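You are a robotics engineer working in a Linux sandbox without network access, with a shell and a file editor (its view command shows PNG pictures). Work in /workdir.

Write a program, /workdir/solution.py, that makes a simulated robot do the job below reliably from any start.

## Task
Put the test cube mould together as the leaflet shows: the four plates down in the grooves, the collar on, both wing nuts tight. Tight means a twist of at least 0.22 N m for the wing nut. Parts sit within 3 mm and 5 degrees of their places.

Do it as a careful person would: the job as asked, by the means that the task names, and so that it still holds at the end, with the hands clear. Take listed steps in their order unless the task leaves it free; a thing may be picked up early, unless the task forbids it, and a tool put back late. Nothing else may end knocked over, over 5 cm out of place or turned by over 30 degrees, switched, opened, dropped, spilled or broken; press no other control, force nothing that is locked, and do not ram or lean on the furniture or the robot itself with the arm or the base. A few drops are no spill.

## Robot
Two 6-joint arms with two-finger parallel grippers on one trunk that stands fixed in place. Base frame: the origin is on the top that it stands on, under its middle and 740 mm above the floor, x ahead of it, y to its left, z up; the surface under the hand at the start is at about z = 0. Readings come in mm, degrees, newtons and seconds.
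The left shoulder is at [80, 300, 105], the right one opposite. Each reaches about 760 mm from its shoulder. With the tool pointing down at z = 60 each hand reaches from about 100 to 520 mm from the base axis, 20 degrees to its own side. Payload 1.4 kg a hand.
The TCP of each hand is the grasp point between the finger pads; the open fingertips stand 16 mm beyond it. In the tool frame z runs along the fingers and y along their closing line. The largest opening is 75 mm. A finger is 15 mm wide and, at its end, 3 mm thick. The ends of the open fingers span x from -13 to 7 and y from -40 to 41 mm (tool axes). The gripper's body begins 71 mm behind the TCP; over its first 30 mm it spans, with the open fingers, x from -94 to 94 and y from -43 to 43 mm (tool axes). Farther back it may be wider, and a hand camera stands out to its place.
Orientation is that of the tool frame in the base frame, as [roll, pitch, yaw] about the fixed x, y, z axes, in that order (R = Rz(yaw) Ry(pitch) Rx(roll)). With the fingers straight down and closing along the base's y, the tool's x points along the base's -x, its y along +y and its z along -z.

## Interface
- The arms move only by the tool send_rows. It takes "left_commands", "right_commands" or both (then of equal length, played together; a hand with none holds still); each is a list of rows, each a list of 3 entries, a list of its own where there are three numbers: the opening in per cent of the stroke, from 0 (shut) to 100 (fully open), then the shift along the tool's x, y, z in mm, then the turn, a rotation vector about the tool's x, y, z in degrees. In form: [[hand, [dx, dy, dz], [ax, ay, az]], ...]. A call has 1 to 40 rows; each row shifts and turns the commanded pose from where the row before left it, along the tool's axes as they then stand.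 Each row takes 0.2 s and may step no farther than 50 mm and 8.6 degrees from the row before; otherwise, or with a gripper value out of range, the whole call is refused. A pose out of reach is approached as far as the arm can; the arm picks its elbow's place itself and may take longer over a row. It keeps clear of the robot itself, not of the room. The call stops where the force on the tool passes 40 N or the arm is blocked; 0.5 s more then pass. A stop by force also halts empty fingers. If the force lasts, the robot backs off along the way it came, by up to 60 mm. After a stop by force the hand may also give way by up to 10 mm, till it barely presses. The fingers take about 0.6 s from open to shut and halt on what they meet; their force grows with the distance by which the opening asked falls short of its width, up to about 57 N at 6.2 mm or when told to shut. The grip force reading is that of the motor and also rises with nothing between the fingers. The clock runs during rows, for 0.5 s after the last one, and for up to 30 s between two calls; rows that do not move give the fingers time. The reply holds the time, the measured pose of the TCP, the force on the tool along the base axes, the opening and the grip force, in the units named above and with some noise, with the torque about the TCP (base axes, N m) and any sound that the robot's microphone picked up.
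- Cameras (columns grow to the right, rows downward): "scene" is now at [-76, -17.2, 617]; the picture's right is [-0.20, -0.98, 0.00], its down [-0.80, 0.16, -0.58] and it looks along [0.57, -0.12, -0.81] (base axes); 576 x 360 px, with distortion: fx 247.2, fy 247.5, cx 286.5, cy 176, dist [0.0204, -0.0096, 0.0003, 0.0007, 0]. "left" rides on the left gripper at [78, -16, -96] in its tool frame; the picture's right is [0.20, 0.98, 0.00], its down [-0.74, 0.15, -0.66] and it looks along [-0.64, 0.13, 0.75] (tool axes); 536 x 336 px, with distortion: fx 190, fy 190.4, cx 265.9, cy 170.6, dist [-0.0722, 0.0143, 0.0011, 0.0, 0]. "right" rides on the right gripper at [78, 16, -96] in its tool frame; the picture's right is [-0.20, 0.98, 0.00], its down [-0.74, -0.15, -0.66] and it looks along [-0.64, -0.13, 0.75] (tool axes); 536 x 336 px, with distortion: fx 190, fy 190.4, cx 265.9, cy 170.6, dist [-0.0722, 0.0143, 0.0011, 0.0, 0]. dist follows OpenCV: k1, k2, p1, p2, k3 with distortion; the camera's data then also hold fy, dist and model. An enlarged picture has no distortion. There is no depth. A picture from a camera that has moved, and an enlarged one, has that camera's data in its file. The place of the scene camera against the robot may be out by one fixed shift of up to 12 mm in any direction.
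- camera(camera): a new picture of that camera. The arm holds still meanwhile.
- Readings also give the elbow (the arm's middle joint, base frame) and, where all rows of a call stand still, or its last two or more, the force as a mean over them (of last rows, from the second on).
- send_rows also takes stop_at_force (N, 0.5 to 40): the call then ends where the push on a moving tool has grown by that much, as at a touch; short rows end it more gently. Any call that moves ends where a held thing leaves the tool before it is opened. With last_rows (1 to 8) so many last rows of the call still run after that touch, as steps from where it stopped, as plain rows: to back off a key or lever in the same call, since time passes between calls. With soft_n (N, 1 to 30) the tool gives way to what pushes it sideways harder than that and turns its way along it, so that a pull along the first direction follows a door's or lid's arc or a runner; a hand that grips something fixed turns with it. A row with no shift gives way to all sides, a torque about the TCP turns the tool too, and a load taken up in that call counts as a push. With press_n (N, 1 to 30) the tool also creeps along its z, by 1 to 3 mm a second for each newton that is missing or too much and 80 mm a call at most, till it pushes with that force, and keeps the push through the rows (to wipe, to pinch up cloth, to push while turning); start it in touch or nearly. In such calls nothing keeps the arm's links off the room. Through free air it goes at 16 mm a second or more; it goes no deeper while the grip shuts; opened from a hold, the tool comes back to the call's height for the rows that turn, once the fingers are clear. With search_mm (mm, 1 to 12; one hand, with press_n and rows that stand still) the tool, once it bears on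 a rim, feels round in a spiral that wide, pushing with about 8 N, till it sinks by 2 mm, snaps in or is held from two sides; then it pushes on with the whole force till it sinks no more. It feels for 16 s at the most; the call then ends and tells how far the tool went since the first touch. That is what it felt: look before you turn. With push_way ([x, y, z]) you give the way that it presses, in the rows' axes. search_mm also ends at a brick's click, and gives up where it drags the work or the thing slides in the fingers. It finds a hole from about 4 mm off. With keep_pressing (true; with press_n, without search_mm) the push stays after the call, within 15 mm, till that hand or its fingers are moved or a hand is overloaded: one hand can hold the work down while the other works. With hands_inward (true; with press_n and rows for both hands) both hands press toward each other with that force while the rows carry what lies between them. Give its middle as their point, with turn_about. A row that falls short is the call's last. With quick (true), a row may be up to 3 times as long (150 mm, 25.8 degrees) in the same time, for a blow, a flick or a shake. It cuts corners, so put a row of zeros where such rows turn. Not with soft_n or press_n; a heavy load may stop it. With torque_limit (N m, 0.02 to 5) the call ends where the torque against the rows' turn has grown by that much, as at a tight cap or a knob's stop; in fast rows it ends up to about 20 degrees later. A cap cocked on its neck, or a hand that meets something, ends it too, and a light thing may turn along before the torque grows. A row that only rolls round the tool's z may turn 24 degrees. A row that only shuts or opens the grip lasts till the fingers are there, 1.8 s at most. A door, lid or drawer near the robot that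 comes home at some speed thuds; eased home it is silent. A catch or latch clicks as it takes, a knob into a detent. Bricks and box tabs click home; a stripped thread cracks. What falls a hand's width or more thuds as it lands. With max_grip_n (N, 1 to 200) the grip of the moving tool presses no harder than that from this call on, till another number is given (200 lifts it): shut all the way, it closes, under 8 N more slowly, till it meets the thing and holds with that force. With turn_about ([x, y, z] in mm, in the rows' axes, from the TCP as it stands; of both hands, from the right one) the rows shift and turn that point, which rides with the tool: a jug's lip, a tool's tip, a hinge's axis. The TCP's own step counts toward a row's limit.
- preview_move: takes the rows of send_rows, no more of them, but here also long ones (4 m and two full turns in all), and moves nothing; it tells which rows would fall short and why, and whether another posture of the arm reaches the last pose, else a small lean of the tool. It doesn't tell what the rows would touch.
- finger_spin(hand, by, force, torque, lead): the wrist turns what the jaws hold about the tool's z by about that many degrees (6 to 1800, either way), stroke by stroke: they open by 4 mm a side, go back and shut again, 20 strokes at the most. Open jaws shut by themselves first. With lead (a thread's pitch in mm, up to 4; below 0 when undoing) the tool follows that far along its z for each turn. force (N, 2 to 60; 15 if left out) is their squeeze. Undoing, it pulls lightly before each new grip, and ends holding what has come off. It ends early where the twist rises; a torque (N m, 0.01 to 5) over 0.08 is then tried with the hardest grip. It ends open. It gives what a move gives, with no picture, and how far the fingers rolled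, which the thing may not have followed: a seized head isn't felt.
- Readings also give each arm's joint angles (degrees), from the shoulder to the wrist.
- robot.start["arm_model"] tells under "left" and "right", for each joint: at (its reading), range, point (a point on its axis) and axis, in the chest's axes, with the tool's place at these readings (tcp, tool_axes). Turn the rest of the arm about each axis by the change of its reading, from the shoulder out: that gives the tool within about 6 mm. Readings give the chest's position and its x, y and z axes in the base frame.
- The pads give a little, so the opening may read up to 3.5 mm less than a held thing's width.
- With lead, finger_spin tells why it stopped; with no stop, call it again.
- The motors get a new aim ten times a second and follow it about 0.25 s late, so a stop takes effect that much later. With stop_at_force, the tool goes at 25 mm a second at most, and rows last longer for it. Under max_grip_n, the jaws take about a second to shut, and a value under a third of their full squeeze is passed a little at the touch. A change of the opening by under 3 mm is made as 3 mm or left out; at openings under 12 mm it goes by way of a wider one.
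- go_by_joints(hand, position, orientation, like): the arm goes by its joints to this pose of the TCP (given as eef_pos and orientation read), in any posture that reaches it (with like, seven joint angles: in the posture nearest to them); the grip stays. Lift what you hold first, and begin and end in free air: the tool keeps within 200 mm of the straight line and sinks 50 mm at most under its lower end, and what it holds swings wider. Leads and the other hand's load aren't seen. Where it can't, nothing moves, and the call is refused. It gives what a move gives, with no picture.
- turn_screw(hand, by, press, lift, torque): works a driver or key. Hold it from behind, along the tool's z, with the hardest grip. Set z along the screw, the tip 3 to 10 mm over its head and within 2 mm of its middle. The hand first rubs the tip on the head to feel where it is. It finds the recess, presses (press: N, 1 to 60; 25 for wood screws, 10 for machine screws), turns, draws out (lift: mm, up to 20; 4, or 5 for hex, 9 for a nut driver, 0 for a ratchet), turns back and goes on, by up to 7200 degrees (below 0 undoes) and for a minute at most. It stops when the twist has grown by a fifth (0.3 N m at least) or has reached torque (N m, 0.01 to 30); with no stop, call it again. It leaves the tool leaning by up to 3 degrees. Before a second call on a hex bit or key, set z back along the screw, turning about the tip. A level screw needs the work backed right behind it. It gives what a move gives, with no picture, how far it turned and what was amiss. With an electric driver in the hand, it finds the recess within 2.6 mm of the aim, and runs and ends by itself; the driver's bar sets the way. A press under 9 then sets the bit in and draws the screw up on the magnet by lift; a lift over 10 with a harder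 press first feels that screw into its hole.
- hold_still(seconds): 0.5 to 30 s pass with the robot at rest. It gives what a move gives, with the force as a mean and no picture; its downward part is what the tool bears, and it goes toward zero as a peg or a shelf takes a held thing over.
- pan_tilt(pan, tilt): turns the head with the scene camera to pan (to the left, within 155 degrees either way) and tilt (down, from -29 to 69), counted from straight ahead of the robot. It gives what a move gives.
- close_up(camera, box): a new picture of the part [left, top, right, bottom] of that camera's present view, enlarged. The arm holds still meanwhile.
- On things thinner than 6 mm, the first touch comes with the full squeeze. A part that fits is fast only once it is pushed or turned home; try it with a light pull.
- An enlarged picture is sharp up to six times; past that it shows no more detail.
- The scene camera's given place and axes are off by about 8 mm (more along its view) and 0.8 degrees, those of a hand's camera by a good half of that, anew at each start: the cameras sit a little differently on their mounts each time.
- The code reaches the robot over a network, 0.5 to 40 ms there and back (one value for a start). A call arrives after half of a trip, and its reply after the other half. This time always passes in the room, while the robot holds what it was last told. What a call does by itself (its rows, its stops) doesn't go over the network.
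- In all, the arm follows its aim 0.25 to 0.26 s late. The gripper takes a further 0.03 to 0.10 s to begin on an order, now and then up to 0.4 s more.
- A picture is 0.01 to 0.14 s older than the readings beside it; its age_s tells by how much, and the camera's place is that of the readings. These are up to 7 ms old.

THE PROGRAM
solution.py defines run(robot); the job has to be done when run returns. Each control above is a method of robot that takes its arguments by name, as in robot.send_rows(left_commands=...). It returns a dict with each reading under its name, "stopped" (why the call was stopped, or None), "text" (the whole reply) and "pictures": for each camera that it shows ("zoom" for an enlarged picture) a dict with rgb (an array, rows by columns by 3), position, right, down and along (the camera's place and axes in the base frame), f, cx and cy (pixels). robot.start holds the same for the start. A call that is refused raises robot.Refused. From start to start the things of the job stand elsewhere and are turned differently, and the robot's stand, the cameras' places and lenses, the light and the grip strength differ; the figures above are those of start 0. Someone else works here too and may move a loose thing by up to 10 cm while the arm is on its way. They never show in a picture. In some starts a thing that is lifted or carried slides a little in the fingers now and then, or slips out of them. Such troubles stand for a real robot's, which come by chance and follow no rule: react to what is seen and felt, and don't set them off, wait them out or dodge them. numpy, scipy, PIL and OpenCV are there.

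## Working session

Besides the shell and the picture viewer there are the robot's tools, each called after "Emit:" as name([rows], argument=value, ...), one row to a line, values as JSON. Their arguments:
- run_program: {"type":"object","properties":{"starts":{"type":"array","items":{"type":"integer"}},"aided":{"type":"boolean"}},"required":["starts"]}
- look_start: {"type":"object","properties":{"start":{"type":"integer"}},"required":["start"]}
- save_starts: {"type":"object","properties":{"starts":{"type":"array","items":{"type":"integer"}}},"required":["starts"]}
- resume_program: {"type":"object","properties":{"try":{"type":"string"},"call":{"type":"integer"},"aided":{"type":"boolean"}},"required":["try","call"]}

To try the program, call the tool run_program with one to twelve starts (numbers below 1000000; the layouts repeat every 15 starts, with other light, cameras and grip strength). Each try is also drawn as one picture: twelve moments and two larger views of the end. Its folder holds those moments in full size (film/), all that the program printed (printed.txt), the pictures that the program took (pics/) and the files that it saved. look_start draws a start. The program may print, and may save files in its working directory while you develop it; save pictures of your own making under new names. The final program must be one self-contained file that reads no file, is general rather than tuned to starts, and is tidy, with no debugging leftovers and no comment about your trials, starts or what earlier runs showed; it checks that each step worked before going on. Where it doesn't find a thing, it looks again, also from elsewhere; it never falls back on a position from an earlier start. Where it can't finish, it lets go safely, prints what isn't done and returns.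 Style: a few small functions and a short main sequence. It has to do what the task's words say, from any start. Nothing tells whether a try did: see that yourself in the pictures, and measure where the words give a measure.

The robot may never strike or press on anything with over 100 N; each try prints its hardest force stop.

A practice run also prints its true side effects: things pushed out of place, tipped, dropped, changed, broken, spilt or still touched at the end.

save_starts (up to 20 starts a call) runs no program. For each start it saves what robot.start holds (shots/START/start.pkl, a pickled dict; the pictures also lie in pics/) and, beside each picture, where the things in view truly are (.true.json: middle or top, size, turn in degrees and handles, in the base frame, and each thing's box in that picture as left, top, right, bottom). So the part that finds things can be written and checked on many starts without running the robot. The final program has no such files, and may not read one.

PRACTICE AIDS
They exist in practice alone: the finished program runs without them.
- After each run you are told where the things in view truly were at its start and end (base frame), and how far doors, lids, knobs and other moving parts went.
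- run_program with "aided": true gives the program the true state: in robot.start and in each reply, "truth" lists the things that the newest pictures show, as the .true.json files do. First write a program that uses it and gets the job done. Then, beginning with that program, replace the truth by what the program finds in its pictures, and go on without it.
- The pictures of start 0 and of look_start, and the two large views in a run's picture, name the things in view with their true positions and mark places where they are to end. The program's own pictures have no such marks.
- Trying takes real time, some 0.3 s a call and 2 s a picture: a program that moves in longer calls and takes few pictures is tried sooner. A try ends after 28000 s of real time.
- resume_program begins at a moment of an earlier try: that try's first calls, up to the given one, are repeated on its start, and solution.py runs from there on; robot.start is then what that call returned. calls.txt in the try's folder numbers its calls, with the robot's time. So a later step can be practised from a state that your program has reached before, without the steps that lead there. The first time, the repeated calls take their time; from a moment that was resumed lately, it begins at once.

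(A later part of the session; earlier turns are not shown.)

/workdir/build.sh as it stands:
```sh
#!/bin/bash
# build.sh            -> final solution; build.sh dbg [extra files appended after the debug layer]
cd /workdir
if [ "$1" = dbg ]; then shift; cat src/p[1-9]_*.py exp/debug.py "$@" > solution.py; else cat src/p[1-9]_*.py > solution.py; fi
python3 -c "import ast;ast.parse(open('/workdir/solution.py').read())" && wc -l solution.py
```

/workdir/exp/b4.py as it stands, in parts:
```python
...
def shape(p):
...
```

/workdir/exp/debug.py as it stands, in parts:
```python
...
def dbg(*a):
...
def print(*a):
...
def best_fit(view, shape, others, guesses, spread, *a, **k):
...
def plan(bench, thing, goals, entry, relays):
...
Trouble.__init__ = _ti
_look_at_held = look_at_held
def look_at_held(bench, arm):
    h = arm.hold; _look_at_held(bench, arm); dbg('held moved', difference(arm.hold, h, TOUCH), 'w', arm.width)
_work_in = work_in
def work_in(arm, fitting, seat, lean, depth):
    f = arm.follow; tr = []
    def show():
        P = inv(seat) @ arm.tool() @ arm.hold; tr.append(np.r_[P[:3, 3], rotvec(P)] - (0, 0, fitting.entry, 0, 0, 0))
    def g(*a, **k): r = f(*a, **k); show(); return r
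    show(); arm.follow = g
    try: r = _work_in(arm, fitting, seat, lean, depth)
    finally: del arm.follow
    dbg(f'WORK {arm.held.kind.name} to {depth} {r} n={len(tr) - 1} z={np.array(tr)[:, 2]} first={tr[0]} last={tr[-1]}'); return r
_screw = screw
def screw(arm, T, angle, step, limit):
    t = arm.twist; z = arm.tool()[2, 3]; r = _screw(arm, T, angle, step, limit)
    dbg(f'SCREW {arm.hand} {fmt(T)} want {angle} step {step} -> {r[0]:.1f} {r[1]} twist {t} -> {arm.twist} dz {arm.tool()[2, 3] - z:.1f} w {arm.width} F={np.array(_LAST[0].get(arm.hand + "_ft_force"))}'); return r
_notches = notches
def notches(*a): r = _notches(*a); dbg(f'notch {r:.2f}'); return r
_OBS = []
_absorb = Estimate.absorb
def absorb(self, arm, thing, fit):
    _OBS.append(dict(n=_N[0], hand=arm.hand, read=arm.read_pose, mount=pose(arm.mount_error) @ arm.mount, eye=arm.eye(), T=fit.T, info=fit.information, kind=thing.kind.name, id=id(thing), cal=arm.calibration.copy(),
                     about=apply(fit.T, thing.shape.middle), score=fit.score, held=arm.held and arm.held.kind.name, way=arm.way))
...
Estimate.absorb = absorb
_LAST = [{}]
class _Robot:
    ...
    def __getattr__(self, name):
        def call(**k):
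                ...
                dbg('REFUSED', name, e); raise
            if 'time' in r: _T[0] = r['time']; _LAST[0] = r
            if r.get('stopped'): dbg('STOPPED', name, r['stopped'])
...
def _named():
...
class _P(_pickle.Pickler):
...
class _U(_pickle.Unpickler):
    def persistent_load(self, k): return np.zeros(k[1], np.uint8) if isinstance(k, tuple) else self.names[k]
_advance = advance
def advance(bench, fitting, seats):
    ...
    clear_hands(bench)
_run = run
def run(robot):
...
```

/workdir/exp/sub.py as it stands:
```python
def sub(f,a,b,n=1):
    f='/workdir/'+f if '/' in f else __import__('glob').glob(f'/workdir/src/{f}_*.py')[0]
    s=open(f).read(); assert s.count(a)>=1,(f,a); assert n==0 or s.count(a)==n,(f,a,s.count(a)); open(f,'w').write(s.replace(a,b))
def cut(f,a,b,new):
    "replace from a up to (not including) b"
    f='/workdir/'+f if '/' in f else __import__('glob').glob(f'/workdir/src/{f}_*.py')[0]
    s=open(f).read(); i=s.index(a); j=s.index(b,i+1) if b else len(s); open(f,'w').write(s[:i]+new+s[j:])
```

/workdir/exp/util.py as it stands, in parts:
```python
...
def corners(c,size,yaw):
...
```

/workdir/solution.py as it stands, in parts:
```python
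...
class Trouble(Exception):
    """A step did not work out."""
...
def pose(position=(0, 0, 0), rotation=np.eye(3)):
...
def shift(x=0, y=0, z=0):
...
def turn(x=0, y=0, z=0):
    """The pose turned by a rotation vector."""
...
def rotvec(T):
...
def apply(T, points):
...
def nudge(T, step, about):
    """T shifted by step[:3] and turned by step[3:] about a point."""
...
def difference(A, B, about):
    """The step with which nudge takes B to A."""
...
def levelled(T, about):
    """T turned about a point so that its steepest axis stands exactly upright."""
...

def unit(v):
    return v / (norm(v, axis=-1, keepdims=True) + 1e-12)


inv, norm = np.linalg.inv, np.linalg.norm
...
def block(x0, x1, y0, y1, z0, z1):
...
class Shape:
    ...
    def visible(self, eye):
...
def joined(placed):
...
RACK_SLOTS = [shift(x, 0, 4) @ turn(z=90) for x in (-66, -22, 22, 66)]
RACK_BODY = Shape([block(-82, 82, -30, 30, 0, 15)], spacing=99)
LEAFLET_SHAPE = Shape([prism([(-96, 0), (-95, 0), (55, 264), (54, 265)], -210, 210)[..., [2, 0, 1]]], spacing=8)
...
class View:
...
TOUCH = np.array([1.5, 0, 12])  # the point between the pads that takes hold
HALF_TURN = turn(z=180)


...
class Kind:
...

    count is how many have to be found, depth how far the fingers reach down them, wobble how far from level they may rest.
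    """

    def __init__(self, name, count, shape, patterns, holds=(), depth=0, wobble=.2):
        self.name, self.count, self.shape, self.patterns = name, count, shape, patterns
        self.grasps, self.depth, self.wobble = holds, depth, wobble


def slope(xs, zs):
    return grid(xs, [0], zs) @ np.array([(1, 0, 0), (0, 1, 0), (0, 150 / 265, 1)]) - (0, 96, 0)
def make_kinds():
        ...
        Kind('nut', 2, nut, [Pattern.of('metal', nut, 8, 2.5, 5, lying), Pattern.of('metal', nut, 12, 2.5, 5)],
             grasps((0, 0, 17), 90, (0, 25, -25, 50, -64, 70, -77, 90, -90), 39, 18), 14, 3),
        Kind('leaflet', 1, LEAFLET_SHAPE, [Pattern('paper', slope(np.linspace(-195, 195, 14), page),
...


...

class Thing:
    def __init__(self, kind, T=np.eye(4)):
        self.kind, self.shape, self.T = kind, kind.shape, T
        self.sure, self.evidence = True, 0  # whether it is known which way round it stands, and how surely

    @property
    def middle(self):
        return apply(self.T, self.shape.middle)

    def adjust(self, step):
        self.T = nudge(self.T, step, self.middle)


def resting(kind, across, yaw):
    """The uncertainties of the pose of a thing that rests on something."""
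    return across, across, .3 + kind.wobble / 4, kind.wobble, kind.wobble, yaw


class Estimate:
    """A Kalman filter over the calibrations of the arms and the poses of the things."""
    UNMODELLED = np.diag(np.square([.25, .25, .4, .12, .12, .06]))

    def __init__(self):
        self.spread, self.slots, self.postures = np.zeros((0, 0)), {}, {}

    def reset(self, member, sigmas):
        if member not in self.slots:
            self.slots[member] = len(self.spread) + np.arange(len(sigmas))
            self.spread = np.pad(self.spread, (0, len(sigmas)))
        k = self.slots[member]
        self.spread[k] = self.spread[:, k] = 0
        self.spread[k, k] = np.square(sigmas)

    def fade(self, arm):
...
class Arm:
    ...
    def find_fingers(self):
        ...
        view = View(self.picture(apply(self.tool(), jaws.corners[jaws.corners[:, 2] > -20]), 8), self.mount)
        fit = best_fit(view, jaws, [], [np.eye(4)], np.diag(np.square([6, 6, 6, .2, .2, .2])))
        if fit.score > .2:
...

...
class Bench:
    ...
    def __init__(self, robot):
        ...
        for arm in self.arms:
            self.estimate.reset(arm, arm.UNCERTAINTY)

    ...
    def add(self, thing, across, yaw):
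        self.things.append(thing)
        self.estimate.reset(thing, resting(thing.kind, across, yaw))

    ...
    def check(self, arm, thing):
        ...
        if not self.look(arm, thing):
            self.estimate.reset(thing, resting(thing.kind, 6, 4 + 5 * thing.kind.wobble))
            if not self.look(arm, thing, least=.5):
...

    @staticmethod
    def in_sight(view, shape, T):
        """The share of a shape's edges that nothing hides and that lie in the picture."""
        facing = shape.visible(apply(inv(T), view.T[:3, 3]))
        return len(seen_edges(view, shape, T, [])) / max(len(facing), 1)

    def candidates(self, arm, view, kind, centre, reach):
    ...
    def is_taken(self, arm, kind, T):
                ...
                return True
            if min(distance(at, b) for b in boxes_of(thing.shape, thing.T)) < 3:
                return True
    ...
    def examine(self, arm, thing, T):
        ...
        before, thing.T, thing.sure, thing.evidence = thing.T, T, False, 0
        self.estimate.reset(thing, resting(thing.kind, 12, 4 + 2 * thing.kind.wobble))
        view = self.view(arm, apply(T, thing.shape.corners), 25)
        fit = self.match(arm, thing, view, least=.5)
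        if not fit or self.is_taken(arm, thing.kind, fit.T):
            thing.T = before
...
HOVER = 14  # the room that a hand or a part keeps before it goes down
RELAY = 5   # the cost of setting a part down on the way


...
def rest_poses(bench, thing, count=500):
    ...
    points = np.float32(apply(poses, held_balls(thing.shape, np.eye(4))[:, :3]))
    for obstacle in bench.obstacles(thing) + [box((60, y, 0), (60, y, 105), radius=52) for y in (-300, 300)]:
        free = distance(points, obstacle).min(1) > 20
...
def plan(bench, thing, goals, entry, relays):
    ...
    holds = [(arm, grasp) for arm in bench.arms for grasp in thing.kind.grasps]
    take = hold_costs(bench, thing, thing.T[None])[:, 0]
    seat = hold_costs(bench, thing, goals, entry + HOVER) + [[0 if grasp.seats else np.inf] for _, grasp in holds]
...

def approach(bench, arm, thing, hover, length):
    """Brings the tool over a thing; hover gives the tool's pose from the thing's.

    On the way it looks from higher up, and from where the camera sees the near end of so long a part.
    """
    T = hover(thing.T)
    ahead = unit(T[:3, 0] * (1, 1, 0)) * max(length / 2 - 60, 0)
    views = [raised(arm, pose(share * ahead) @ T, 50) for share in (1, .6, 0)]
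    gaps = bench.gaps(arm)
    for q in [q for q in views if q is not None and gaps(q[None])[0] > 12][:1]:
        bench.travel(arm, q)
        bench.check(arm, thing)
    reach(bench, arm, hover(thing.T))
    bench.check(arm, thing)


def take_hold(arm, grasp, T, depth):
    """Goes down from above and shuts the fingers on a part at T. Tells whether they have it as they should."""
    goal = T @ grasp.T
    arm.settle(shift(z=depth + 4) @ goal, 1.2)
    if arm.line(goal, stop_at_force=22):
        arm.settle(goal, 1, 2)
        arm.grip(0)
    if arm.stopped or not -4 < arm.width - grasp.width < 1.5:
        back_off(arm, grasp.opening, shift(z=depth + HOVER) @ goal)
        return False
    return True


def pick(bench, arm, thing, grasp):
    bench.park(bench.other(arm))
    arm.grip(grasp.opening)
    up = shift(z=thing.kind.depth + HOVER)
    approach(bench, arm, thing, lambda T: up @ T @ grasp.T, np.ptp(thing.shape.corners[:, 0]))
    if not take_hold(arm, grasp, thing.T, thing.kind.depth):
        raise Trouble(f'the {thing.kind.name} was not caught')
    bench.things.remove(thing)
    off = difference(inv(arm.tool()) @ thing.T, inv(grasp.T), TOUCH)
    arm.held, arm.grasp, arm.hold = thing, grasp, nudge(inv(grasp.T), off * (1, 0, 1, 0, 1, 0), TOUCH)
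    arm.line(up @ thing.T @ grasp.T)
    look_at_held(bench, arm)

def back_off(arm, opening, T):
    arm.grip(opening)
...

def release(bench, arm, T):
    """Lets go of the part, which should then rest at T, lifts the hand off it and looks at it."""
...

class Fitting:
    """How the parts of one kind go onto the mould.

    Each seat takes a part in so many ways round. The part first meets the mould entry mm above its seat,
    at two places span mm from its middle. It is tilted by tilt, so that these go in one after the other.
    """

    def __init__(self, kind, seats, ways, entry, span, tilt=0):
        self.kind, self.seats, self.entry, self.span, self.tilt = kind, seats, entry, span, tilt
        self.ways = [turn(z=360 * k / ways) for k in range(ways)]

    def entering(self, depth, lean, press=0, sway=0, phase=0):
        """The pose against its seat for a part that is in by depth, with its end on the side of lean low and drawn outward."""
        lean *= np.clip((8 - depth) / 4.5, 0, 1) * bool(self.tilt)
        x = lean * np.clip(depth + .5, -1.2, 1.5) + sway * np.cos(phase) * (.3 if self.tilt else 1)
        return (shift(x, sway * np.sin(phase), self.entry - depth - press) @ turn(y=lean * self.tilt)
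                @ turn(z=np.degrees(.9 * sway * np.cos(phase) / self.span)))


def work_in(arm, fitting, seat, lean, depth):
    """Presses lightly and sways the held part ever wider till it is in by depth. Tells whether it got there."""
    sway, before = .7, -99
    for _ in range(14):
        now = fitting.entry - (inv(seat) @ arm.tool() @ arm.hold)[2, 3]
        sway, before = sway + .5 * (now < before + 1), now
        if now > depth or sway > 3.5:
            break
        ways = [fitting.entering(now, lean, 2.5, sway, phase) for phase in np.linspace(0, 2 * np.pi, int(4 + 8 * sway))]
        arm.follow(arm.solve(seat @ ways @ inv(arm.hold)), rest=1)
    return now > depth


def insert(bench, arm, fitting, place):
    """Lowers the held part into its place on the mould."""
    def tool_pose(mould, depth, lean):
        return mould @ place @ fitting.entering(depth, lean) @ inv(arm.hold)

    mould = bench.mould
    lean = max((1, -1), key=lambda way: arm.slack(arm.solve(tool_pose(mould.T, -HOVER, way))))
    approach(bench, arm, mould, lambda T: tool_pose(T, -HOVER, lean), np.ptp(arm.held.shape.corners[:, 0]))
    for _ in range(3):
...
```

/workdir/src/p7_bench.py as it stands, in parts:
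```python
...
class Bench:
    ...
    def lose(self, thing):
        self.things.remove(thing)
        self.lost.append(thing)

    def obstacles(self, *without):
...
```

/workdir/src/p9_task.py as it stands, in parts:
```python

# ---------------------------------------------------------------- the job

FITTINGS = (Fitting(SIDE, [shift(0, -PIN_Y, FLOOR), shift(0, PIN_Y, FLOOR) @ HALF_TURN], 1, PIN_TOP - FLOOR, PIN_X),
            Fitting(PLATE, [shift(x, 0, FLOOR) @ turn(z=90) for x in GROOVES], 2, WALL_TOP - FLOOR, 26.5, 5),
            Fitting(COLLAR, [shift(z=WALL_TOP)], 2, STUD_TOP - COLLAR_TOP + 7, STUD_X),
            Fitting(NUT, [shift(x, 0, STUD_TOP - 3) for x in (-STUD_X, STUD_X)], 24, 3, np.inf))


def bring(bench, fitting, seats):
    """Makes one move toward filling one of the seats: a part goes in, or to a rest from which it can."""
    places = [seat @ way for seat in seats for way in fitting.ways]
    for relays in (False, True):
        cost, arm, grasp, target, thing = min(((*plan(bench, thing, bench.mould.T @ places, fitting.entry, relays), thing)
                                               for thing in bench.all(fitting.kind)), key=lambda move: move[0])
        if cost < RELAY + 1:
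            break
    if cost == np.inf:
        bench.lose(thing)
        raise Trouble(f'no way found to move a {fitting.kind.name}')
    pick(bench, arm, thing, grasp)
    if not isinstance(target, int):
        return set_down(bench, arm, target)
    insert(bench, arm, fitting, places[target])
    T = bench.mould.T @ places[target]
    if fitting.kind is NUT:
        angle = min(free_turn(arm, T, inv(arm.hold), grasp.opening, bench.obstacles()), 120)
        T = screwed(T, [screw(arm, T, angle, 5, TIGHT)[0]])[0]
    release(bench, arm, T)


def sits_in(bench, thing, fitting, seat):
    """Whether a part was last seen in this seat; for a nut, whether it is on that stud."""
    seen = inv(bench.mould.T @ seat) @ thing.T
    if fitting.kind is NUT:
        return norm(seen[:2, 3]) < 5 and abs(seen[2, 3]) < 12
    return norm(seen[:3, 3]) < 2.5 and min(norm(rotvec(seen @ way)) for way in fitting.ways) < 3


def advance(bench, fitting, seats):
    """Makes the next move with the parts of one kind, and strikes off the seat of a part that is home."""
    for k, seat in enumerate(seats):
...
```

```bash
cd /workdir
python3 - <<'EOF'
exec(open('exp/sub.py').read())
# ---- geometry
sub('p1', "def unit(v):", '''def spread_of(sigmas, T=np.eye(4)):
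    """The covariance of a step whose six parts have these uncertainties along the axes of T."""
    axes = np.kron(np.eye(2), T[:3, :3])
    return axes @ np.diag(np.square(sigmas)) @ axes.T


def unit(v):''')
sub('p2', "RACK_BODY = Shape([block(-82, 82, -30, 30, 0, 15)], spacing=99)", "RACK_BODY = Shape([block(-82, 82, -30, 30, 0, 15), block(-104, 104, -14, 14, 0, 6)], spacing=99)")
# ---- things
sub('p4', '''    count is how many have to be found, depth how far the fingers reach down them, wobble how far from level they may rest.
    """

    def __init__(self, name, count, shape, patterns, holds=(), depth=0, wobble=.2):
        self.name, self.count, self.shape, self.patterns = name, count, shape, patterns
        self.grasps, self.depth, self.wobble = holds, depth, wobble
''', '''    count is how many have to be found, depth how far the fingers reach down them, wobble how far
    from level they may rest, and roll how far they may roll about their own z.
    """

    def __init__(self, name, count, shape, patterns, holds=(), depth=0, wobble=.2, roll=0):
        self.name, self.count, self.shape, self.patterns = name, count, shape, patterns
        self.grasps, self.depth, self.wobble, self.roll = holds, depth, wobble, roll
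        self.length = np.ptp(shape.corners[:, 0])
''')
sub('p4', "39, 18), 14, 3),", "39, 18), 14, 2, 10),")
cut('p4', "class Thing:", "class Estimate:", '''class Thing:
    def __init__(self, kind, T=np.eye(4)):
        self.kind, self.shape, self.T = kind, kind.shape, T
        self.sure, self.evidence = True, 0  # whether it is known which way round it stands, and how surely
        self.failures = np.zeros(2 * len(kind.grasps))  # for each arm and grasp

    @property
    def middle(self):
        return apply(self.T, self.shape.middle)

    @property
    def level(self):
        return levelled(self.T, self.middle)

    def adjust(self, step):
        self.T = nudge(self.T, step, self.middle)

    def resting(self, across, yaw):
        """The covariance of its pose where it rests on something."""
        wobble = self.kind.wobble
        return spread_of((across, across, .3 + wobble / 4, wobble, wobble, yaw)) + spread_of((0, 0, 0, 0, 0, self.kind.roll), self.T)


''')
sub('p4', "UNMODELLED = np.diag(np.square([.25, .25, .4, .12, .12, .06]))", "UNMODELLED = spread_of((.25, .25, .4, .12, .12, .06))")
sub('p4', '''    def reset(self, member, sigmas):
        if member not in self.slots:
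            self.slots[member] = len(self.spread) + np.arange(len(sigmas))
            self.spread = np.pad(self.spread, (0, len(sigmas)))
        k = self.slots[member]
        self.spread[k] = self.spread[:, k] = 0
        self.spread[k, k] = np.square(sigmas)
''', '''    def reset(self, member, spread):
        if member not in self.slots:
            self.slots[member] = len(self.spread) + np.arange(len(spread))
            self.spread = np.pad(self.spread, (0, len(spread)))
        k = self.slots[member]
        self.spread[k] = self.spread[:, k] = 0
        self.spread[np.ix_(k, k)] = spread
''')
sub('p5', "np.diag(np.square([6, 6, 6, .2, .2, .2]))", "spread_of((6, 6, 6, .2, .2, .2))")
# ---- bench
sub('p7', "self.estimate.reset(arm, arm.UNCERTAINTY)", "self.estimate.reset(arm, np.diag(arm.UNCERTAINTY**2))")
sub('p7', "self.estimate.reset(thing, resting(thing.kind, across, yaw))", "self.estimate.reset(thing, thing.resting(across, yaw))")
sub('p7', "resting(thing.kind, 6, 4 + 5 * thing.kind.wobble)", "thing.resting(6, 4 + 6 * thing.kind.wobble)")
sub('p7', "resting(thing.kind, 12, 4 + 2 * thing.kind.wobble)", "thing.resting(12, 4 + 3 * thing.kind.wobble)")
sub('p7', '''    @staticmethod
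    def in_sight(view, shape, T):
        """The share of a shape's edges that nothing hides and that lie in the picture."""
        facing = shape.visible(apply(inv(T), view.T[:3, 3]))
        return len(seen_edges(view, shape, T, [])) / max(len(facing), 1)
''', '''    @staticmethod
    def in_sight(view, shape, T, others=()):
        """The share of a shape's edges that lie in the picture and that neither the robot nor the others hide."""
        facing = shape.visible(apply(inv(T), view.T[:3, 3]))
        return len(seen_edges(view, shape, T, list(others))) / max(len(facing), 1)
''')
sub('p7', "            if min(distance(at, b) for b in boxes_of(thing.shape, thing.T)) < 3:", "            if min(distance(at, b) for b in boxes_of(RACK_BODY if thing.kind is RACK else thing.shape, thing.T)) < 3:")
sub('p7', "        if not fit or self.is_taken(arm, thing.kind, fit.T):", "        if not fit or self.is_taken(arm, thing.kind, fit.T) or self.in_sight(view, thing.shape, fit.T, self.cover(arm, thing)) < .35:")
# ---- handling
sub('p8', "    for obstacle in bench.obstacles(thing) + [box((60, y, 0), (60, y, 105), radius=52) for y in (-300, 300)]:",
          "    for obstacle in bench.obstacles(thing) + [box((x, y, 0), (x, y, 105), radius=150) for x, y in ((60, -300), (0, 0), (60, 300))]:")
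sub('p8', "    take = hold_costs(bench, thing, thing.T[None])[:, 0]", "    take = hold_costs(bench, thing, thing.level[None])[:, 0] + 2 * thing.failures")
cut('p8', "def approach(", "def back_off(", '''def approach(bench, arm, thing, hover, length):
    """Brings the tool over a thing; hover gives the tool's pose from the thing's.

    On the way it looks from higher up, and from where the camera sees the near end of so long a part.
    """
    T = hover(thing.level)
    ahead = unit(T[:3, 0] * (1, 1, 0)) * max(length / 2 - 60, 0)
    views = [raised(arm, pose(share * ahead) @ T, 50) for share in (1, .6, 0)]
    gaps = bench.gaps(arm)
    for q in [q for q in views if q is not None and gaps(q[None])[0] > 12][:1]:
        bench.travel(arm, q)
        bench.check(arm, thing)
    reach(bench, arm, hover(thing.level))
    bench.check(arm, thing)


def take_hold(arm, grasp, T, depth):
    """Goes down from above and shuts the fingers on a part at T. Tells whether they have it as they should."""
    goal = T @ grasp.T
    tips = apply(goal, hand_shape(grasp.opening).corners)[:, 2].min()
    arm.settle(shift(z=depth + 4) @ goal, 1.2)
    if arm.line(goal, stop_at_force=22):
        arm.settle(goal, 1, 2)
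        if grasp.width == NUT_SPAN and tips < 6:  # a lying nut may have a wing on the bench
            arm.line(shift(z=-tips - 1) @ goal, 1)
        arm.grip(0)
    if arm.stopped or not -5 < arm.width - grasp.width < 1.5:
        back_off(arm, grasp.opening, shift(z=depth + HOVER) @ goal)
        return False
    return True


def pick(bench, arm, thing, grasp):
    bench.park(bench.other(arm))
    arm.grip(grasp.opening)
    up = shift(z=thing.kind.depth + HOVER)
    approach(bench, arm, thing, lambda T: up @ T @ grasp.T, thing.kind.length)
    if not take_hold(arm, grasp, thing.level, thing.kind.depth):
        raise Trouble(f'the {thing.kind.name} was not caught')
    bench.things.remove(thing)
    off = difference(inv(arm.tool()) @ thing.level, inv(grasp.T), TOUCH)
    arm.held, arm.grasp, arm.hold = thing, grasp, nudge(inv(grasp.T), off * (1, 0, 1, 0, 1, 0), TOUCH)
    arm.line(up @ thing.level @ grasp.T)
    look_at_held(bench, arm)


''')
sub('p4', "HALF_TURN = turn(z=180)", "HALF_TURN = turn(z=180)\nNUT_SPAN = 39")
sub('p4', "39, 18), 14, 2, 10),", "NUT_SPAN, 18), 14, 2, 10),")
cut('p8', "def look_at_held(", "def release(", '''def look_at_held(bench, arm, margin=12):
    """Measures how the part sits in the fingers, where it may have stayed or slid. Gives the view."""
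    kind, loose = arm.held.kind, 1 + arm.held.kind.wobble
    view = bench.view(arm, apply(arm.tool() @ arm.hold, kind.shape.points), margin)
    tool = arm.tool()
    roll = spread_of((0, 0, 0, 0, 0, kind.roll), tool @ arm.hold)
    still, slid = (best_fit(view, kind.shape, bench.cover(arm, arm.held), [tool @ arm.hold], spread_of(sigmas, tool) + roll)
                   for sigmas in ((.5, .3, .5, .3 * loose, .6 * loose, .4 * loose), (4, .5, 4, .4 * loose, 4 * loose, .6 * loose)))
    fit = slid if slid.score > still.score + .04 or still.surprise > 30 else still
    if fit.score < .3:
        raise Trouble(f'the {kind.name} does not show in the fingers')
    arm.hold = inv(tool) @ fit.T
    return view


''')
cut('p8', "class Fitting:", None, '''class Fitting:
    """How the parts of one kind go onto the mould.

    Each seat takes a part in so many ways round, and the part first meets the mould entry mm above its seat.
    """

    def __init__(self, kind, seats, ways, entry):
        self.kind, self.seats, self.entry = kind, seats, entry
        self.ways = [turn(z=360 * k / ways) for k in range(ways)]

    def astray(self, x, y, end, z=0):
        """The pose against its seat of a part that is shifted, and turned so far that its ends move by end."""
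        return shift(x, y, z) @ turn(z=np.degrees(2 * end / self.kind.length))


def held_against(arm, seat):
    return inv(seat) @ arm.tool() @ arm.hold


def sight(bench, arm, place):
    """Measures the held part and the mould in one picture. Gives the pose in which the place shows there."""
    mould, view = bench.mould, look_at_held(bench, arm, 30)
    spread = bench.estimate.expect(arm, mould)[1] + spread_of((1, 1, 1, .2, .2, .3))
    fit = best_fit(view, mould.shape, bench.cover(arm, mould), [mould.T], spread)
    if fit.score < .3:
        bench.check(arm, mould)
        return mould.T @ place
    return fit.T @ place


def correct_depth(arm, seat, height):
    """A picture hardly tells how far off a small part is. Corrects that by the height at which it bears on the mould."""
    now = held_against(arm, seat)
    ray, leeway = unit(now[:3, 3] - (inv(seat) @ arm.eye())[:3, 3]), 100 / arm.held.kind.length
    along = (height - now[2, 3]) * ray[2] * leeway**2 / ((ray[2] * leeway)**2 + .6**2)
    if abs(along) < 3 * leeway:
        arm.hold = inv(arm.tool()) @ seat @ pose(along * ray) @ now


def work_down(arm, fitting, seat, until):
    """Sways the held part and lowers it, a few mm at a time, till it is that low or sinks no more. Tells whether it is that low."""
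    now, before = held_against(arm, seat)[2, 3], np.inf
    while until < now < before - 1:
        ways = [fitting.astray(SWAY * np.sin(6 * a) * np.cos(1.2 * a), SWAY * np.sin(6 * a) * np.sin(1.2 * a), SWAY / 2 * np.sin(4 * a), now - .6 * a)
                for a in np.linspace(0, 2 * np.pi, 37)[1:]]
        arm.follow(arm.solve(seat @ ways @ inv(arm.hold)))
        before, now = now, held_against(arm, seat)[2, 3]
    return now <= until


def push_home(arm, fitting, seat):
    """Takes a part that has found its way in all the way down. Tells whether it got there."""
    now = held_against(arm, seat)
    seat = seat @ shift(*now[:2, 3]) @ turn(z=rotvec(now)[2])
    arm.line(seat @ shift(z=-2) @ inv(arm.hold), 3, stop_at_force=25)
    return work_down(arm, fitting, seat, 2)


def insert(bench, arm, fitting, place):
    """Lowers the held part into its place on the mould, aiming a little elsewhere after each miss."""
    mould, up = bench.mould, shift(z=fitting.entry + 4)
    approach(bench, arm, mould, lambda T: T @ place @ shift(z=fitting.entry + HOVER) @ inv(arm.hold), fitting.kind.length)
    look_at_held(bench, arm)
    for misses in range(12):
        arm.settle(mould.T @ place @ up @ inv(arm.hold), 1.2, 3)
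        seat = sight(bench, arm, place) @ fitting.astray(*bench.chance.normal(size=3) * min(misses / 5, 1.2) * (1, 1, .5))
        arm.settle(seat @ shift(z=fitting.entry + 3) @ inv(arm.hold), .8, 2)
        if work_down(arm, fitting, seat, fitting.entry - 6) and fitting.entry and push_home(arm, fitting, seat):
            return
        seen = sight(bench, arm, place)
        correct_depth(arm, seen, fitting.entry)
        if norm(held_against(arm, seen)[:3, 3] * (1, 1, .6)) < 1.5:
            return
        arm.line(shift(z=fitting.entry + 6 - held_against(arm, seat)[2, 3]) @ arm.tool(), 3)
        if misses % 3 == 2:
            bench.check(arm, mould)
    raise Trouble(f'the {fitting.kind.name} does not go in')


# ---------------------------------------------------------------- turning a nut

PITCH = 1.25
THREAD = 7.5  # how far above the collar a nut rests on the end of its stud
TIGHT = .35   # N m
NUT_LIFT = 24
TURNING_GRASPS = (grasps((0, 0, 17), 90, (0, -13, 13, -26, -39, -50), NUT_SPAN, 18)
                  + grasps((0, 0, 9), 0, (0, -13, 13, -26, -39, -50), 16, 18, .5))


def screwed(T, angles):
    return np.array([T @ shift(z=-PITCH * angle / 360) @ turn(z=-angle) for angle in angles])


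def free_turn(arm, T, grasp, obstacles):
    """How far the arm can screw a nut down from T with this grasp."""
    angles = np.arange(0, 226, 7.5)
    poses = screwed(T, angles) @ grasp.T
    good = np.isfinite(posture_costs(arm, poses, grasp.opening, obstacles, NUT_LIFT)) & (arm.slack(arm.solve(poses)) > 2)
    return angles[np.logical_and.accumulate(good)].max(initial=0)


def screw(arm, T, angle, step, limit):
    """Screws the gripped nut down from T. Tells how far it turned, and whether the twist ended that."""
    start = arm.tool()
    angles = np.linspace(0, angle, int(angle / step) + 2)[1:]
    free = arm.follow(arm.solve(screwed(T, angles) @ inv(T) @ start), torque_limit=limit)
    return (-rotvec(inv(T) @ arm.tool() @ inv(start) @ T)[2] + 45) % 360 - 45, not free


def on_stud(mould, nut):
    """The pose of a nut on its stud against the mould: as it was seen, but straight, and as high as its turns tell."""
    seen = inv(mould.T) @ nut.T
    return shift(np.sign(seen[0, 3]) * STUD_X, 0, COLLAR_TOP + nut.gap) @ turn(z=np.degrees(np.arctan2(seen[1, 0], seen[0, 0])))


def look_at_nut(bench, arm, nut):
    """Checks that a nut is on its stud, and as far down as it should be. Gives its pose."""
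    mould, place = bench.mould, on_stud(bench.mould, nut)
    bench.check(arm, mould)
    nut.T = mould.T @ place
    bench.estimate.reset(nut, spread_of((.4, .4, 1.5, 1, 1, 15)))
    bench.check(arm, nut)
    off = (inv(mould.T @ place) @ nut.T)[:3, 3]
    if norm(off[:2]) > 4:
        raise Trouble('the nut is off its stud')
    if abs(off[2]) > 2.5:
        nut.gap = np.clip(nut.gap + off[2], 0, THREAD)
    return mould.T @ on_stud(mould, nut)


def stroke(bench, nut, most, step):
    """Takes hold of a nut on its stud and turns it as far as one grip goes. Tells how far, and whether the twist ended that."""
    obstacles, T = bench.obstacles(nut), bench.mould.T @ on_stud(bench.mould, nut)
    options = [(min(free_turn(arm, T, grasp, obstacles), most), arm, grasp) for arm in bench.arms for grasp in TURNING_GRASPS]
    angle, arm, grasp = max(options, key=lambda o: o[0] * (1 - .15 * o[2].cost) * (1 - norm(o[1].tool()[:2, 3] - T[:2, 3]) / 2000))
    if not angle:
        raise Trouble('the nut is out of reach')
    bench.park(bench.other(arm))
    arm.grip(grasp.opening)
    reach(bench, arm, shift(z=NUT_LIFT) @ T @ grasp.T)
    T = look_at_nut(bench, arm, nut)
    if not take_hold(arm, grasp, T, NUT_LIFT - 6):
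        raise Trouble('the nut was not caught')
    try:
        turned, stuck = screw(arm, T, angle, step, TIGHT)
        nut.T, nut.gap = screwed(T, [turned])[0], nut.gap - PITCH * turned / 360
    finally:
        back_off(arm, grasp.opening, shift(z=NUT_LIFT) @ arm.tool())
    return turned, stuck


''')
sub('p8', "RELAY = 5   # the cost of setting a part down on the way", "RELAY = 5   # the cost of setting a part down on the way\nSWAY = 1.8  # how far a part is swayed to find its way in")
sub('p4', "        self.failures = np.zeros(2 * len(kind.grasps))  # for each arm and grasp\n", "        self.failures = np.zeros(2 * len(kind.grasps))  # for each arm and grasp\n        self.gap, self.tight = None, False  # for a nut on its stud: how far above the collar it is, and whether it is tight\n")
open('src/p9_task.py','w').write('''# ---------------------------------------------------------------- the job

FITTINGS = (Fitting(SIDE, [shift(0, -PIN_Y, FLOOR), shift(0, PIN_Y, FLOOR) @ HALF_TURN], 1, PIN_TOP - FLOOR),
            Fitting(PLATE, [shift(x, 0, FLOOR) @ turn(z=90) for x in GROOVES], 2, WALL_TOP - FLOOR),
            Fitting(COLLAR, [shift(z=WALL_TOP)], 2, STUD_TOP - COLLAR_TOP + 7),
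            Fitting(NUT, [shift(x, 0, COLLAR_TOP + THREAD) for x in (-STUD_X, STUD_X)], 24, 0))


def bring(bench, fitting, seats):
    """Makes one move toward filling one of the seats: a part goes in, or to a rest from which it can."""
    places = [seat @ way for seat in seats for way in fitting.ways]
    loose = [thing for thing in bench.all(fitting.kind) if thing.gap is None]
    for relays in (False, True):
        cost, arm, grasp, target, thing = min(((*plan(bench, thing, bench.mould.level @ places, fitting.entry, relays), thing)
                                               for thing in loose), key=lambda move: move[0])
        if cost < RELAY + 1:
            break
    if cost == np.inf:
        bench.lose(thing)
        raise Trouble(f'no way found to move a {fitting.kind.name}')
    try:
        pick(bench, arm, thing, grasp)
        if not isinstance(target, int):
            return set_down(bench, arm, target)
        insert(bench, arm, fitting, places[target])
        release(bench, arm, bench.mould.T @ places[target])
    except Trouble:
        thing.failures[bench.arms.index(arm) * len(thing.kind.grasps) + thing.kind.grasps.index(grasp)] += 1
        raise


def sits_in(bench, thing, fitting, seat):
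    """Whether a part was last seen in this seat; for a nut, whether it is on that stud."""
    seen = inv(bench.mould.T @ seat) @ thing.T
    if fitting.kind is NUT:
        return norm(seen[:2, 3]) < 4 and abs(seen[2, 3] + 3) < 8 and seen[2, 2] > .95
    return norm(seen[:3, 3]) < 2.5 and min(norm(rotvec(seen @ way)) for way in fitting.ways) < 3


def run_down(bench, nut):
    """Turns a nut on toward the collar, but not onto it: one nut alone would lever it up. Tells whether it is there."""
    if nut.gap is None:
        nut.gap = THREAD
    if nut.gap > .3:
        stroke(bench, nut, (nut.gap - .2) / PITCH * 360, 7.5)
    return nut.gap <= .3


def fill(bench, fitting, seats):
    """Makes the next move with the parts of one kind, and strikes off the seat of a part that is home. Tells whether all are."""
    for thing in bench.all(fitting.kind):
        if not any(sits_in(bench, thing, fitting, seat) for seat in fitting.seats):
            thing.gap = None
        for k in [k for k, seat in enumerate(seats) if sits_in(bench, thing, fitting, seat)]:
            if fitting.kind is not NUT:
                bench.mould.shape = joined([(bench.mould.shape, np.eye(4)), (thing.shape, seats.pop(k))])
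                bench.things.remove(thing)
            elif run_down(bench, thing):
                del seats[k]
            return not seats
    bring(bench, fitting, seats)
    return False


def tighten(bench):
    """Gives the higher of the loose nuts a part of a turn. Tells whether neither will go any further."""
    nuts = bench.all(NUT)
    nut = max((nut for nut in nuts if not nut.tight), key=lambda nut: nut.gap)
    turned, stuck = stroke(bench, nut, 60, 2)
    for other in nuts:
        other.tight &= turned < 15
    nut.tight = stuck and turned < 15
    return all(nut.tight for nut in nuts)


def persist(bench, step, *arguments):
    """Repeats a step till it tells that its work is done, and takes the work up again after what goes wrong."""
    failures = 0
    for _ in range(150):
        try:
            recover(bench)
            if step(bench, *arguments):
                return
        except Trouble as trouble:
            print('Once more:', trouble)
            failures += 1
            if failures > 8:
                break
    raise Trouble('too much has gone wrong')


def clear_hands(bench):
    try:
        bench.lost.clear()
        recover(bench)
        for arm in bench.arms:
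            bench.park(arm)
    except Trouble as trouble:
        print('The hands may not be clear:', trouble)


def run(robot):
    bench = Bench(robot)
    empty = {fitting: list(fitting.seats) for fitting in FITTINGS}
    try:
        bench.survey()
        for fitting, seats in empty.items():
            persist(bench, fill, fitting, seats)
        persist(bench, tighten)
        print('The mould is together and both nuts are tight.')
    except (Trouble, robot.Refused) as trouble:
        undone = [f'{len(seats)} x {fitting.kind.name}' for fitting, seats in empty.items() if seats]
        print(f'Giving up: {trouble}. Not done:', ', '.join(undone + ['tightening the nuts']))
    clear_hands(bench)
''')
# ---- debug layer
cut('exp/debug.py', "_look_at_held = look_at_held", "_screw = screw", '''_look_at_held = look_at_held
def look_at_held(bench, arm, *a):
    h = arm.hold; r = _look_at_held(bench, arm, *a); dbg('held moved', difference(arm.hold, h, TOUCH), 'w', arm.width); return r
def six(P): return np.r_[P[:3, 3], rotvec(P)]
_work_down = work_down
def work_down(arm, fitting, seat, until):
    f = arm.follow; tr = []
    def show(): tr.append(six(held_against(arm, seat)) - (0, 0, fitting.entry, 0, 0, 0))
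    def g(*a, **k): r = f(*a, **k); show(); return r
    show(); arm.follow = g
    try: r = _work_down(arm, fitting, seat, until)
    finally: del arm.follow
    dbg(f'WORK {fitting.kind.name} to {until} {r} z={np.array(tr)[:, 2]} first={tr[0]} last={tr[-1]}'); return r
_sight = sight
def sight(bench, arm, place):
    r = _sight(bench, arm, place); dbg('SIGHT', six(held_against(arm, r)), 'ekf', six(held_against(arm, bench.mould.T @ place))); return r
_correct_depth = correct_depth
def correct_depth(arm, seat, height):
    _correct_depth(arm, seat, height); dbg('DEPTH', six(held_against(arm, seat)))
_look_at_nut = look_at_nut
def look_at_nut(bench, arm, nut):
    p = on_stud(bench.mould, nut); r = _look_at_nut(bench, arm, nut); dbg(f'NUT gap {nut.gap:.2f} off', six(inv(bench.mould.T @ p) @ nut.T)); return r
''')
cut('exp/debug.py', "_advance = advance", "_run = run", '''def _save(bench, name, seats):
    with open(f'states/{_CALLS[0]:04d}_{name}{len(seats)}.pkl', 'wb') as f:
        p = _P(f); p.ids = {id(v): k for k, v in _named().items()}; p.dump((bench, name, seats, _N[0], _CALLS[0]))
_fill, _tighten = fill, tighten
def fill(bench, fitting, seats):
    _save(bench, fitting.kind.name, seats)
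    n = len(seats); r = _fill(bench, fitting, seats)
    if len(seats) < n: dbg('HOME', fitting.kind.name)
    return r
def tighten(bench):
    _save(bench, 'tighten', []); return _tighten(bench)
def _resume(robot, path):
    u = _U(open(path, 'rb')); u.names = dict(_named(), robot=robot)
    bench, name, left, _N[0], _CALLS[0] = u.load(); _B.append(bench)
    for a in bench.arms:
        for k, v in dict(in_step=True, slipped=None).items(): a.__dict__.setdefault(k, v)
    for t in bench.things:
        for k, v in Thing(t.kind).__dict__.items(): t.__dict__.setdefault(k, v)
    names = [f.kind.name for f in FITTINGS] + ['tighten']
    try:
        for fitting in FITTINGS[names.index(name):]:
            persist(bench, fill, fitting, left if fitting.kind.name == name else list(fitting.seats))
        persist(bench, tighten); print('done')
    except Trouble as t: print('Giving up:', t)
    clear_hands(bench)
''')
EOF
grep -n "resting(\|np.diag(np.square" src/p*.py; ./build.sh dbg && python3 - <<'EOF'
import importlib.util,os
os.makedirs('/workdir/tmp/imp',exist_ok=True); os.chdir('/workdir/tmp/imp')
exec(open('/workdir/solution.py').read())
print([ (k.name,k.length) for k in KINDS])
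import ast,builtins
src=open('/workdir/solution.py').read()
names={n.id for n in ast.walk(ast.parse(src)) if isinstance(n,ast.Name) and isinstance(n.ctx,ast.Load)}
defined={n.id for n in ast.walk(ast.parse(src)) if isinstance(n,ast.Name) and isinstance(n.ctx,ast.Store)}|{a.arg for n in ast.walk(ast.parse(src)) if isinstance(n,ast.arguments) for a in n.args+[x for x in (n.vararg,n.kwarg) if x]}|{n.name for n in ast.walk(ast.parse(src)) if isinstance(n,(ast.FunctionDef,ast.ClassDef,ast.ExceptHandler))}|set(globals())|set(dir(builtins))
print('undefined',names-defined)
EOF
```

```text
src/p1_geometry.py:65:    return axes @ np.diag(np.square(sigmas)) @ axes.T
src/p4_things.py:81:    def resting(self, across, yaw):
src/p7_bench.py:41:        self.estimate.reset(thing, thing.resting(across, yaw))
src/p7_bench.py:103:            self.estimate.reset(thing, thing.resting(6, 4 + 6 * thing.kind.wobble))
src/p7_bench.py:138:        self.estimate.reset(thing, thing.resting(12, 4 + 3 * thing.kind.wobble))
1742 solution.py
[('base', np.float64(275.2)), ('side', np.float64(225.0)), ('rack', np.float64(137.8)), ('plate', np.float64(54.8)), ('collar', np.float64(265.8)), ('nut', np.float64(39.0)), ('leaflet', np.float64(420.0))]
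undefined {'RESUME'}
```

```bash
cd /workdir && python3 - <<'EOF'
exec(open('exp/sub.py').read())
sub('p4', "        self.gap, self.tight = None, False  # for a nut on its stud: how far above the collar it is, and whether it is tight\n",
          "        self.place, self.tight = None, False  # for a nut on its stud: its pose against the mould, and whether it is tight\n")
sub('p7', "        self.things.remove(thing)\n        self.lost.append(thing)", "        self.things.remove(thing)\n        self.lost.append(thing)\n        thing.place = None")
cut('p8', "def on_stud(", None, '''def on_stud(mould, nut, z):
    """The pose of a nut against the mould: turned as it was seen, but straight on its stud, at height z."""
    seen = inv(mould.T) @ nut.T
    return shift(np.sign(seen[0, 3]) * STUD_X, 0, z) @ turn(z=np.degrees(np.arctan2(seen[1, 0], seen[0, 0])))


def look_at_nut(bench, arm, nut):
    """Checks that a nut is on its stud, and about as far down as its turns tell."""
    mould = bench.mould
    bench.check(arm, mould)
    nut.T = mould.T @ nut.place
    bench.estimate.reset(nut, spread_of((.4, .4, 1.5, 1, 1, 15)))
    bench.check(arm, nut)
    off = (inv(mould.T @ nut.place) @ nut.T)[:3, 3]
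    if norm(off[:2]) > 4:
        nut.place = None
        raise Trouble('the nut is off its stud')
    nut.place = on_stud(mould, nut, min(nut.place[2, 3] + off[2] * (abs(off[2]) > 2.5), NUT_START))


def stroke(bench, nut, most, step):
    """Takes hold of a nut on its stud and turns it as far as one grip goes. Tells how far, and whether the twist ended that."""
    obstacles, T = bench.obstacles(nut), bench.mould.T @ nut.place
    options = [(min(free_turn(arm, T, grasp, obstacles), most), arm, grasp) for arm in bench.arms for grasp in TURNING_GRASPS]
    angle, arm, grasp = max(options, key=lambda o: o[0] * (1 - .15 * o[2].cost) * (1 - norm(o[1].tool()[:2, 3] - T[:2, 3]) / 2000))
    if not angle:
        raise Trouble('the nut is out of reach')
    bench.park(bench.other(arm))
    arm.grip(grasp.opening)
    reach(bench, arm, shift(z=NUT_LIFT) @ T @ grasp.T)
    look_at_nut(bench, arm, nut)
    T = bench.mould.T @ nut.place
    if not take_hold(arm, grasp, T, NUT_LIFT - 6):
        raise Trouble('the nut was not caught')
    try:
        turned, stuck = screw(arm, T, angle, step, TIGHT)
        nut.place = screwed(nut.place, [turned])[0]
    finally:
        back_off(arm, grasp.opening, shift(z=NUT_LIFT) @ arm.tool())
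    return turned, stuck


''')
sub('p8', "THREAD = 7.5  # how far above the collar a nut rests on the end of its stud\nTIGHT = .35   # N m", "NUT_START = STUD_TOP - 1.5  # where a nut rests on the end of its stud\nTIGHT = .35  # N m")
sub('p9', "COLLAR_TOP + THREAD", "NUT_START")
sub('p9', "if thing.gap is None]", "if thing.place is None]")
cut('p9', "def run_down(", "def tighten(", '''def run_down(bench, nut):
    """Turns a nut on toward the collar, but not onto it: one nut alone would lever it up. Tells whether it is there."""
    if nut.place is None:
        nut.place = on_stud(bench.mould, nut, NUT_START)
    left = (nut.place[2, 3] - COLLAR_TOP - .2) / PITCH * 360
    return left < 30 or stroke(bench, nut, left, 7.5)[0] > left - 30


def fill(bench, fitting, seats):
    """Makes the next move with the parts of one kind, and strikes off the seat of a part that is home. Tells whether all are."""
    for thing in bench.all(fitting.kind):
        if thing.place is not None:
            thing.T = bench.mould.T @ thing.place
        for k in [k for k, seat in enumerate(seats) if sits_in(bench, thing, fitting, seat)]:
            if fitting.kind is not NUT:
                bench.mould.shape = joined([(bench.mould.shape, np.eye(4)), (thing.shape, seats.pop(k))])
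                bench.things.remove(thing)
            elif run_down(bench, thing):
                del seats[k]
            return not seats
    bring(bench, fitting, seats)
    return False


''')
sub('p9', "key=lambda nut: nut.gap)", "key=lambda nut: nut.place[2, 3])")
sub('exp/debug.py', "    p = on_stud(bench.mould, nut); r = _look_at_nut(bench, arm, nut); dbg(f'NUT gap {nut.gap:.2f} off', six(inv(bench.mould.T @ p) @ nut.T)); return r",
 "    p = nut.place; _look_at_nut(bench, arm, nut); dbg(f'NUT {p[0, 3]:.0f} gap {p[2, 3] - 78:.2f} off', six(inv(bench.mould.T @ p) @ nut.T), _TRUTH[0])")
sub('exp/debug.py', "_LAST = [{}]", "_LAST = [{}]; _TRUTH = ['']")
sub('exp/debug.py', "            if 'time' in r:", "            if r.get('truth'): _TRUTH[0] = [(t['name'][:4], t['centre'][2], t['yaw']) for t in r['truth'] if ('nut' in t['name'] or 'collar' in t['name']) and t['centre'][2] > 30]\n            if 'time' in r:")
EOF
echo "RESUME = '/workdir/runs/015_start4/states/0571_nut2.pkl'" > exp/res.py; ./build.sh dbg exp/res.py
```

```text
1744 solution.py
```

Emit:
resume_program(try="015_start4", call=571, aided=true)

```text
start 4: the program ran to its end; ended at 2316 s after 430 calls; force stops 0; side effects: none; picture: runs/021_start4/film.png
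truly, at the start (base frame, mm): mould base middle [214.0, 20.0, 44.0], turned -86.0 degrees; grooved side middle [365.0, 277.0, 25.0], turned -1.0 degrees; grooved side middle [216.0, 352.0, 25.0], turned -93.0 degrees; cross plate middle [235.0, -224.0, 29.0], turned -90.0 degrees; cross plate middle [235.0, -268.0, 29.0], turned -90.0 degrees; cross plate middle [235.0, -312.0, 29.0], turned -90.0 degrees; cross plate middle [235.0, -356.0, 29.0], turned -90.0 degrees; filling collar middle [439.0, -203.0, 10.0], turned -73.0 degrees; wing nut middle [413.0, 43.0, 8.0], turned -116.0 degrees; wing nut middle [353.0, 200.0, 8.0], turned 118.0 degrees; leaflet middle [664.0, 71.0, 133.0], turned -92.0 degrees
truly, at the end (base frame, mm): mould base middle [214.0, 19.0, 44.0], turned -86.0 degrees; grooved side middle [244.0, 21.0, 33.0], turned -86.0 degrees; grooved side middle [185.0, 17.0, 33.0], turned 94.0 degrees; cross plate middle [212.0, 47.0, 33.0], turned -85.0 degrees; cross plate middle [220.0, -64.0, 33.0], turned -85.0 degrees; cross plate middle [208.0, 103.0, 33.0], turned -85.0 degrees; cross plate middle [217.0, -9.0, 33.0], turned -85.0 degrees; filling collar middle [214.0, 19.0, 68.0], turned -85.0 degrees; wing nut middle [205.0, 139.0, 90.0], turned 70.0 degrees; wing nut middle [223.0, -100.0, 90.0], turned -73.0 degrees
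done
```

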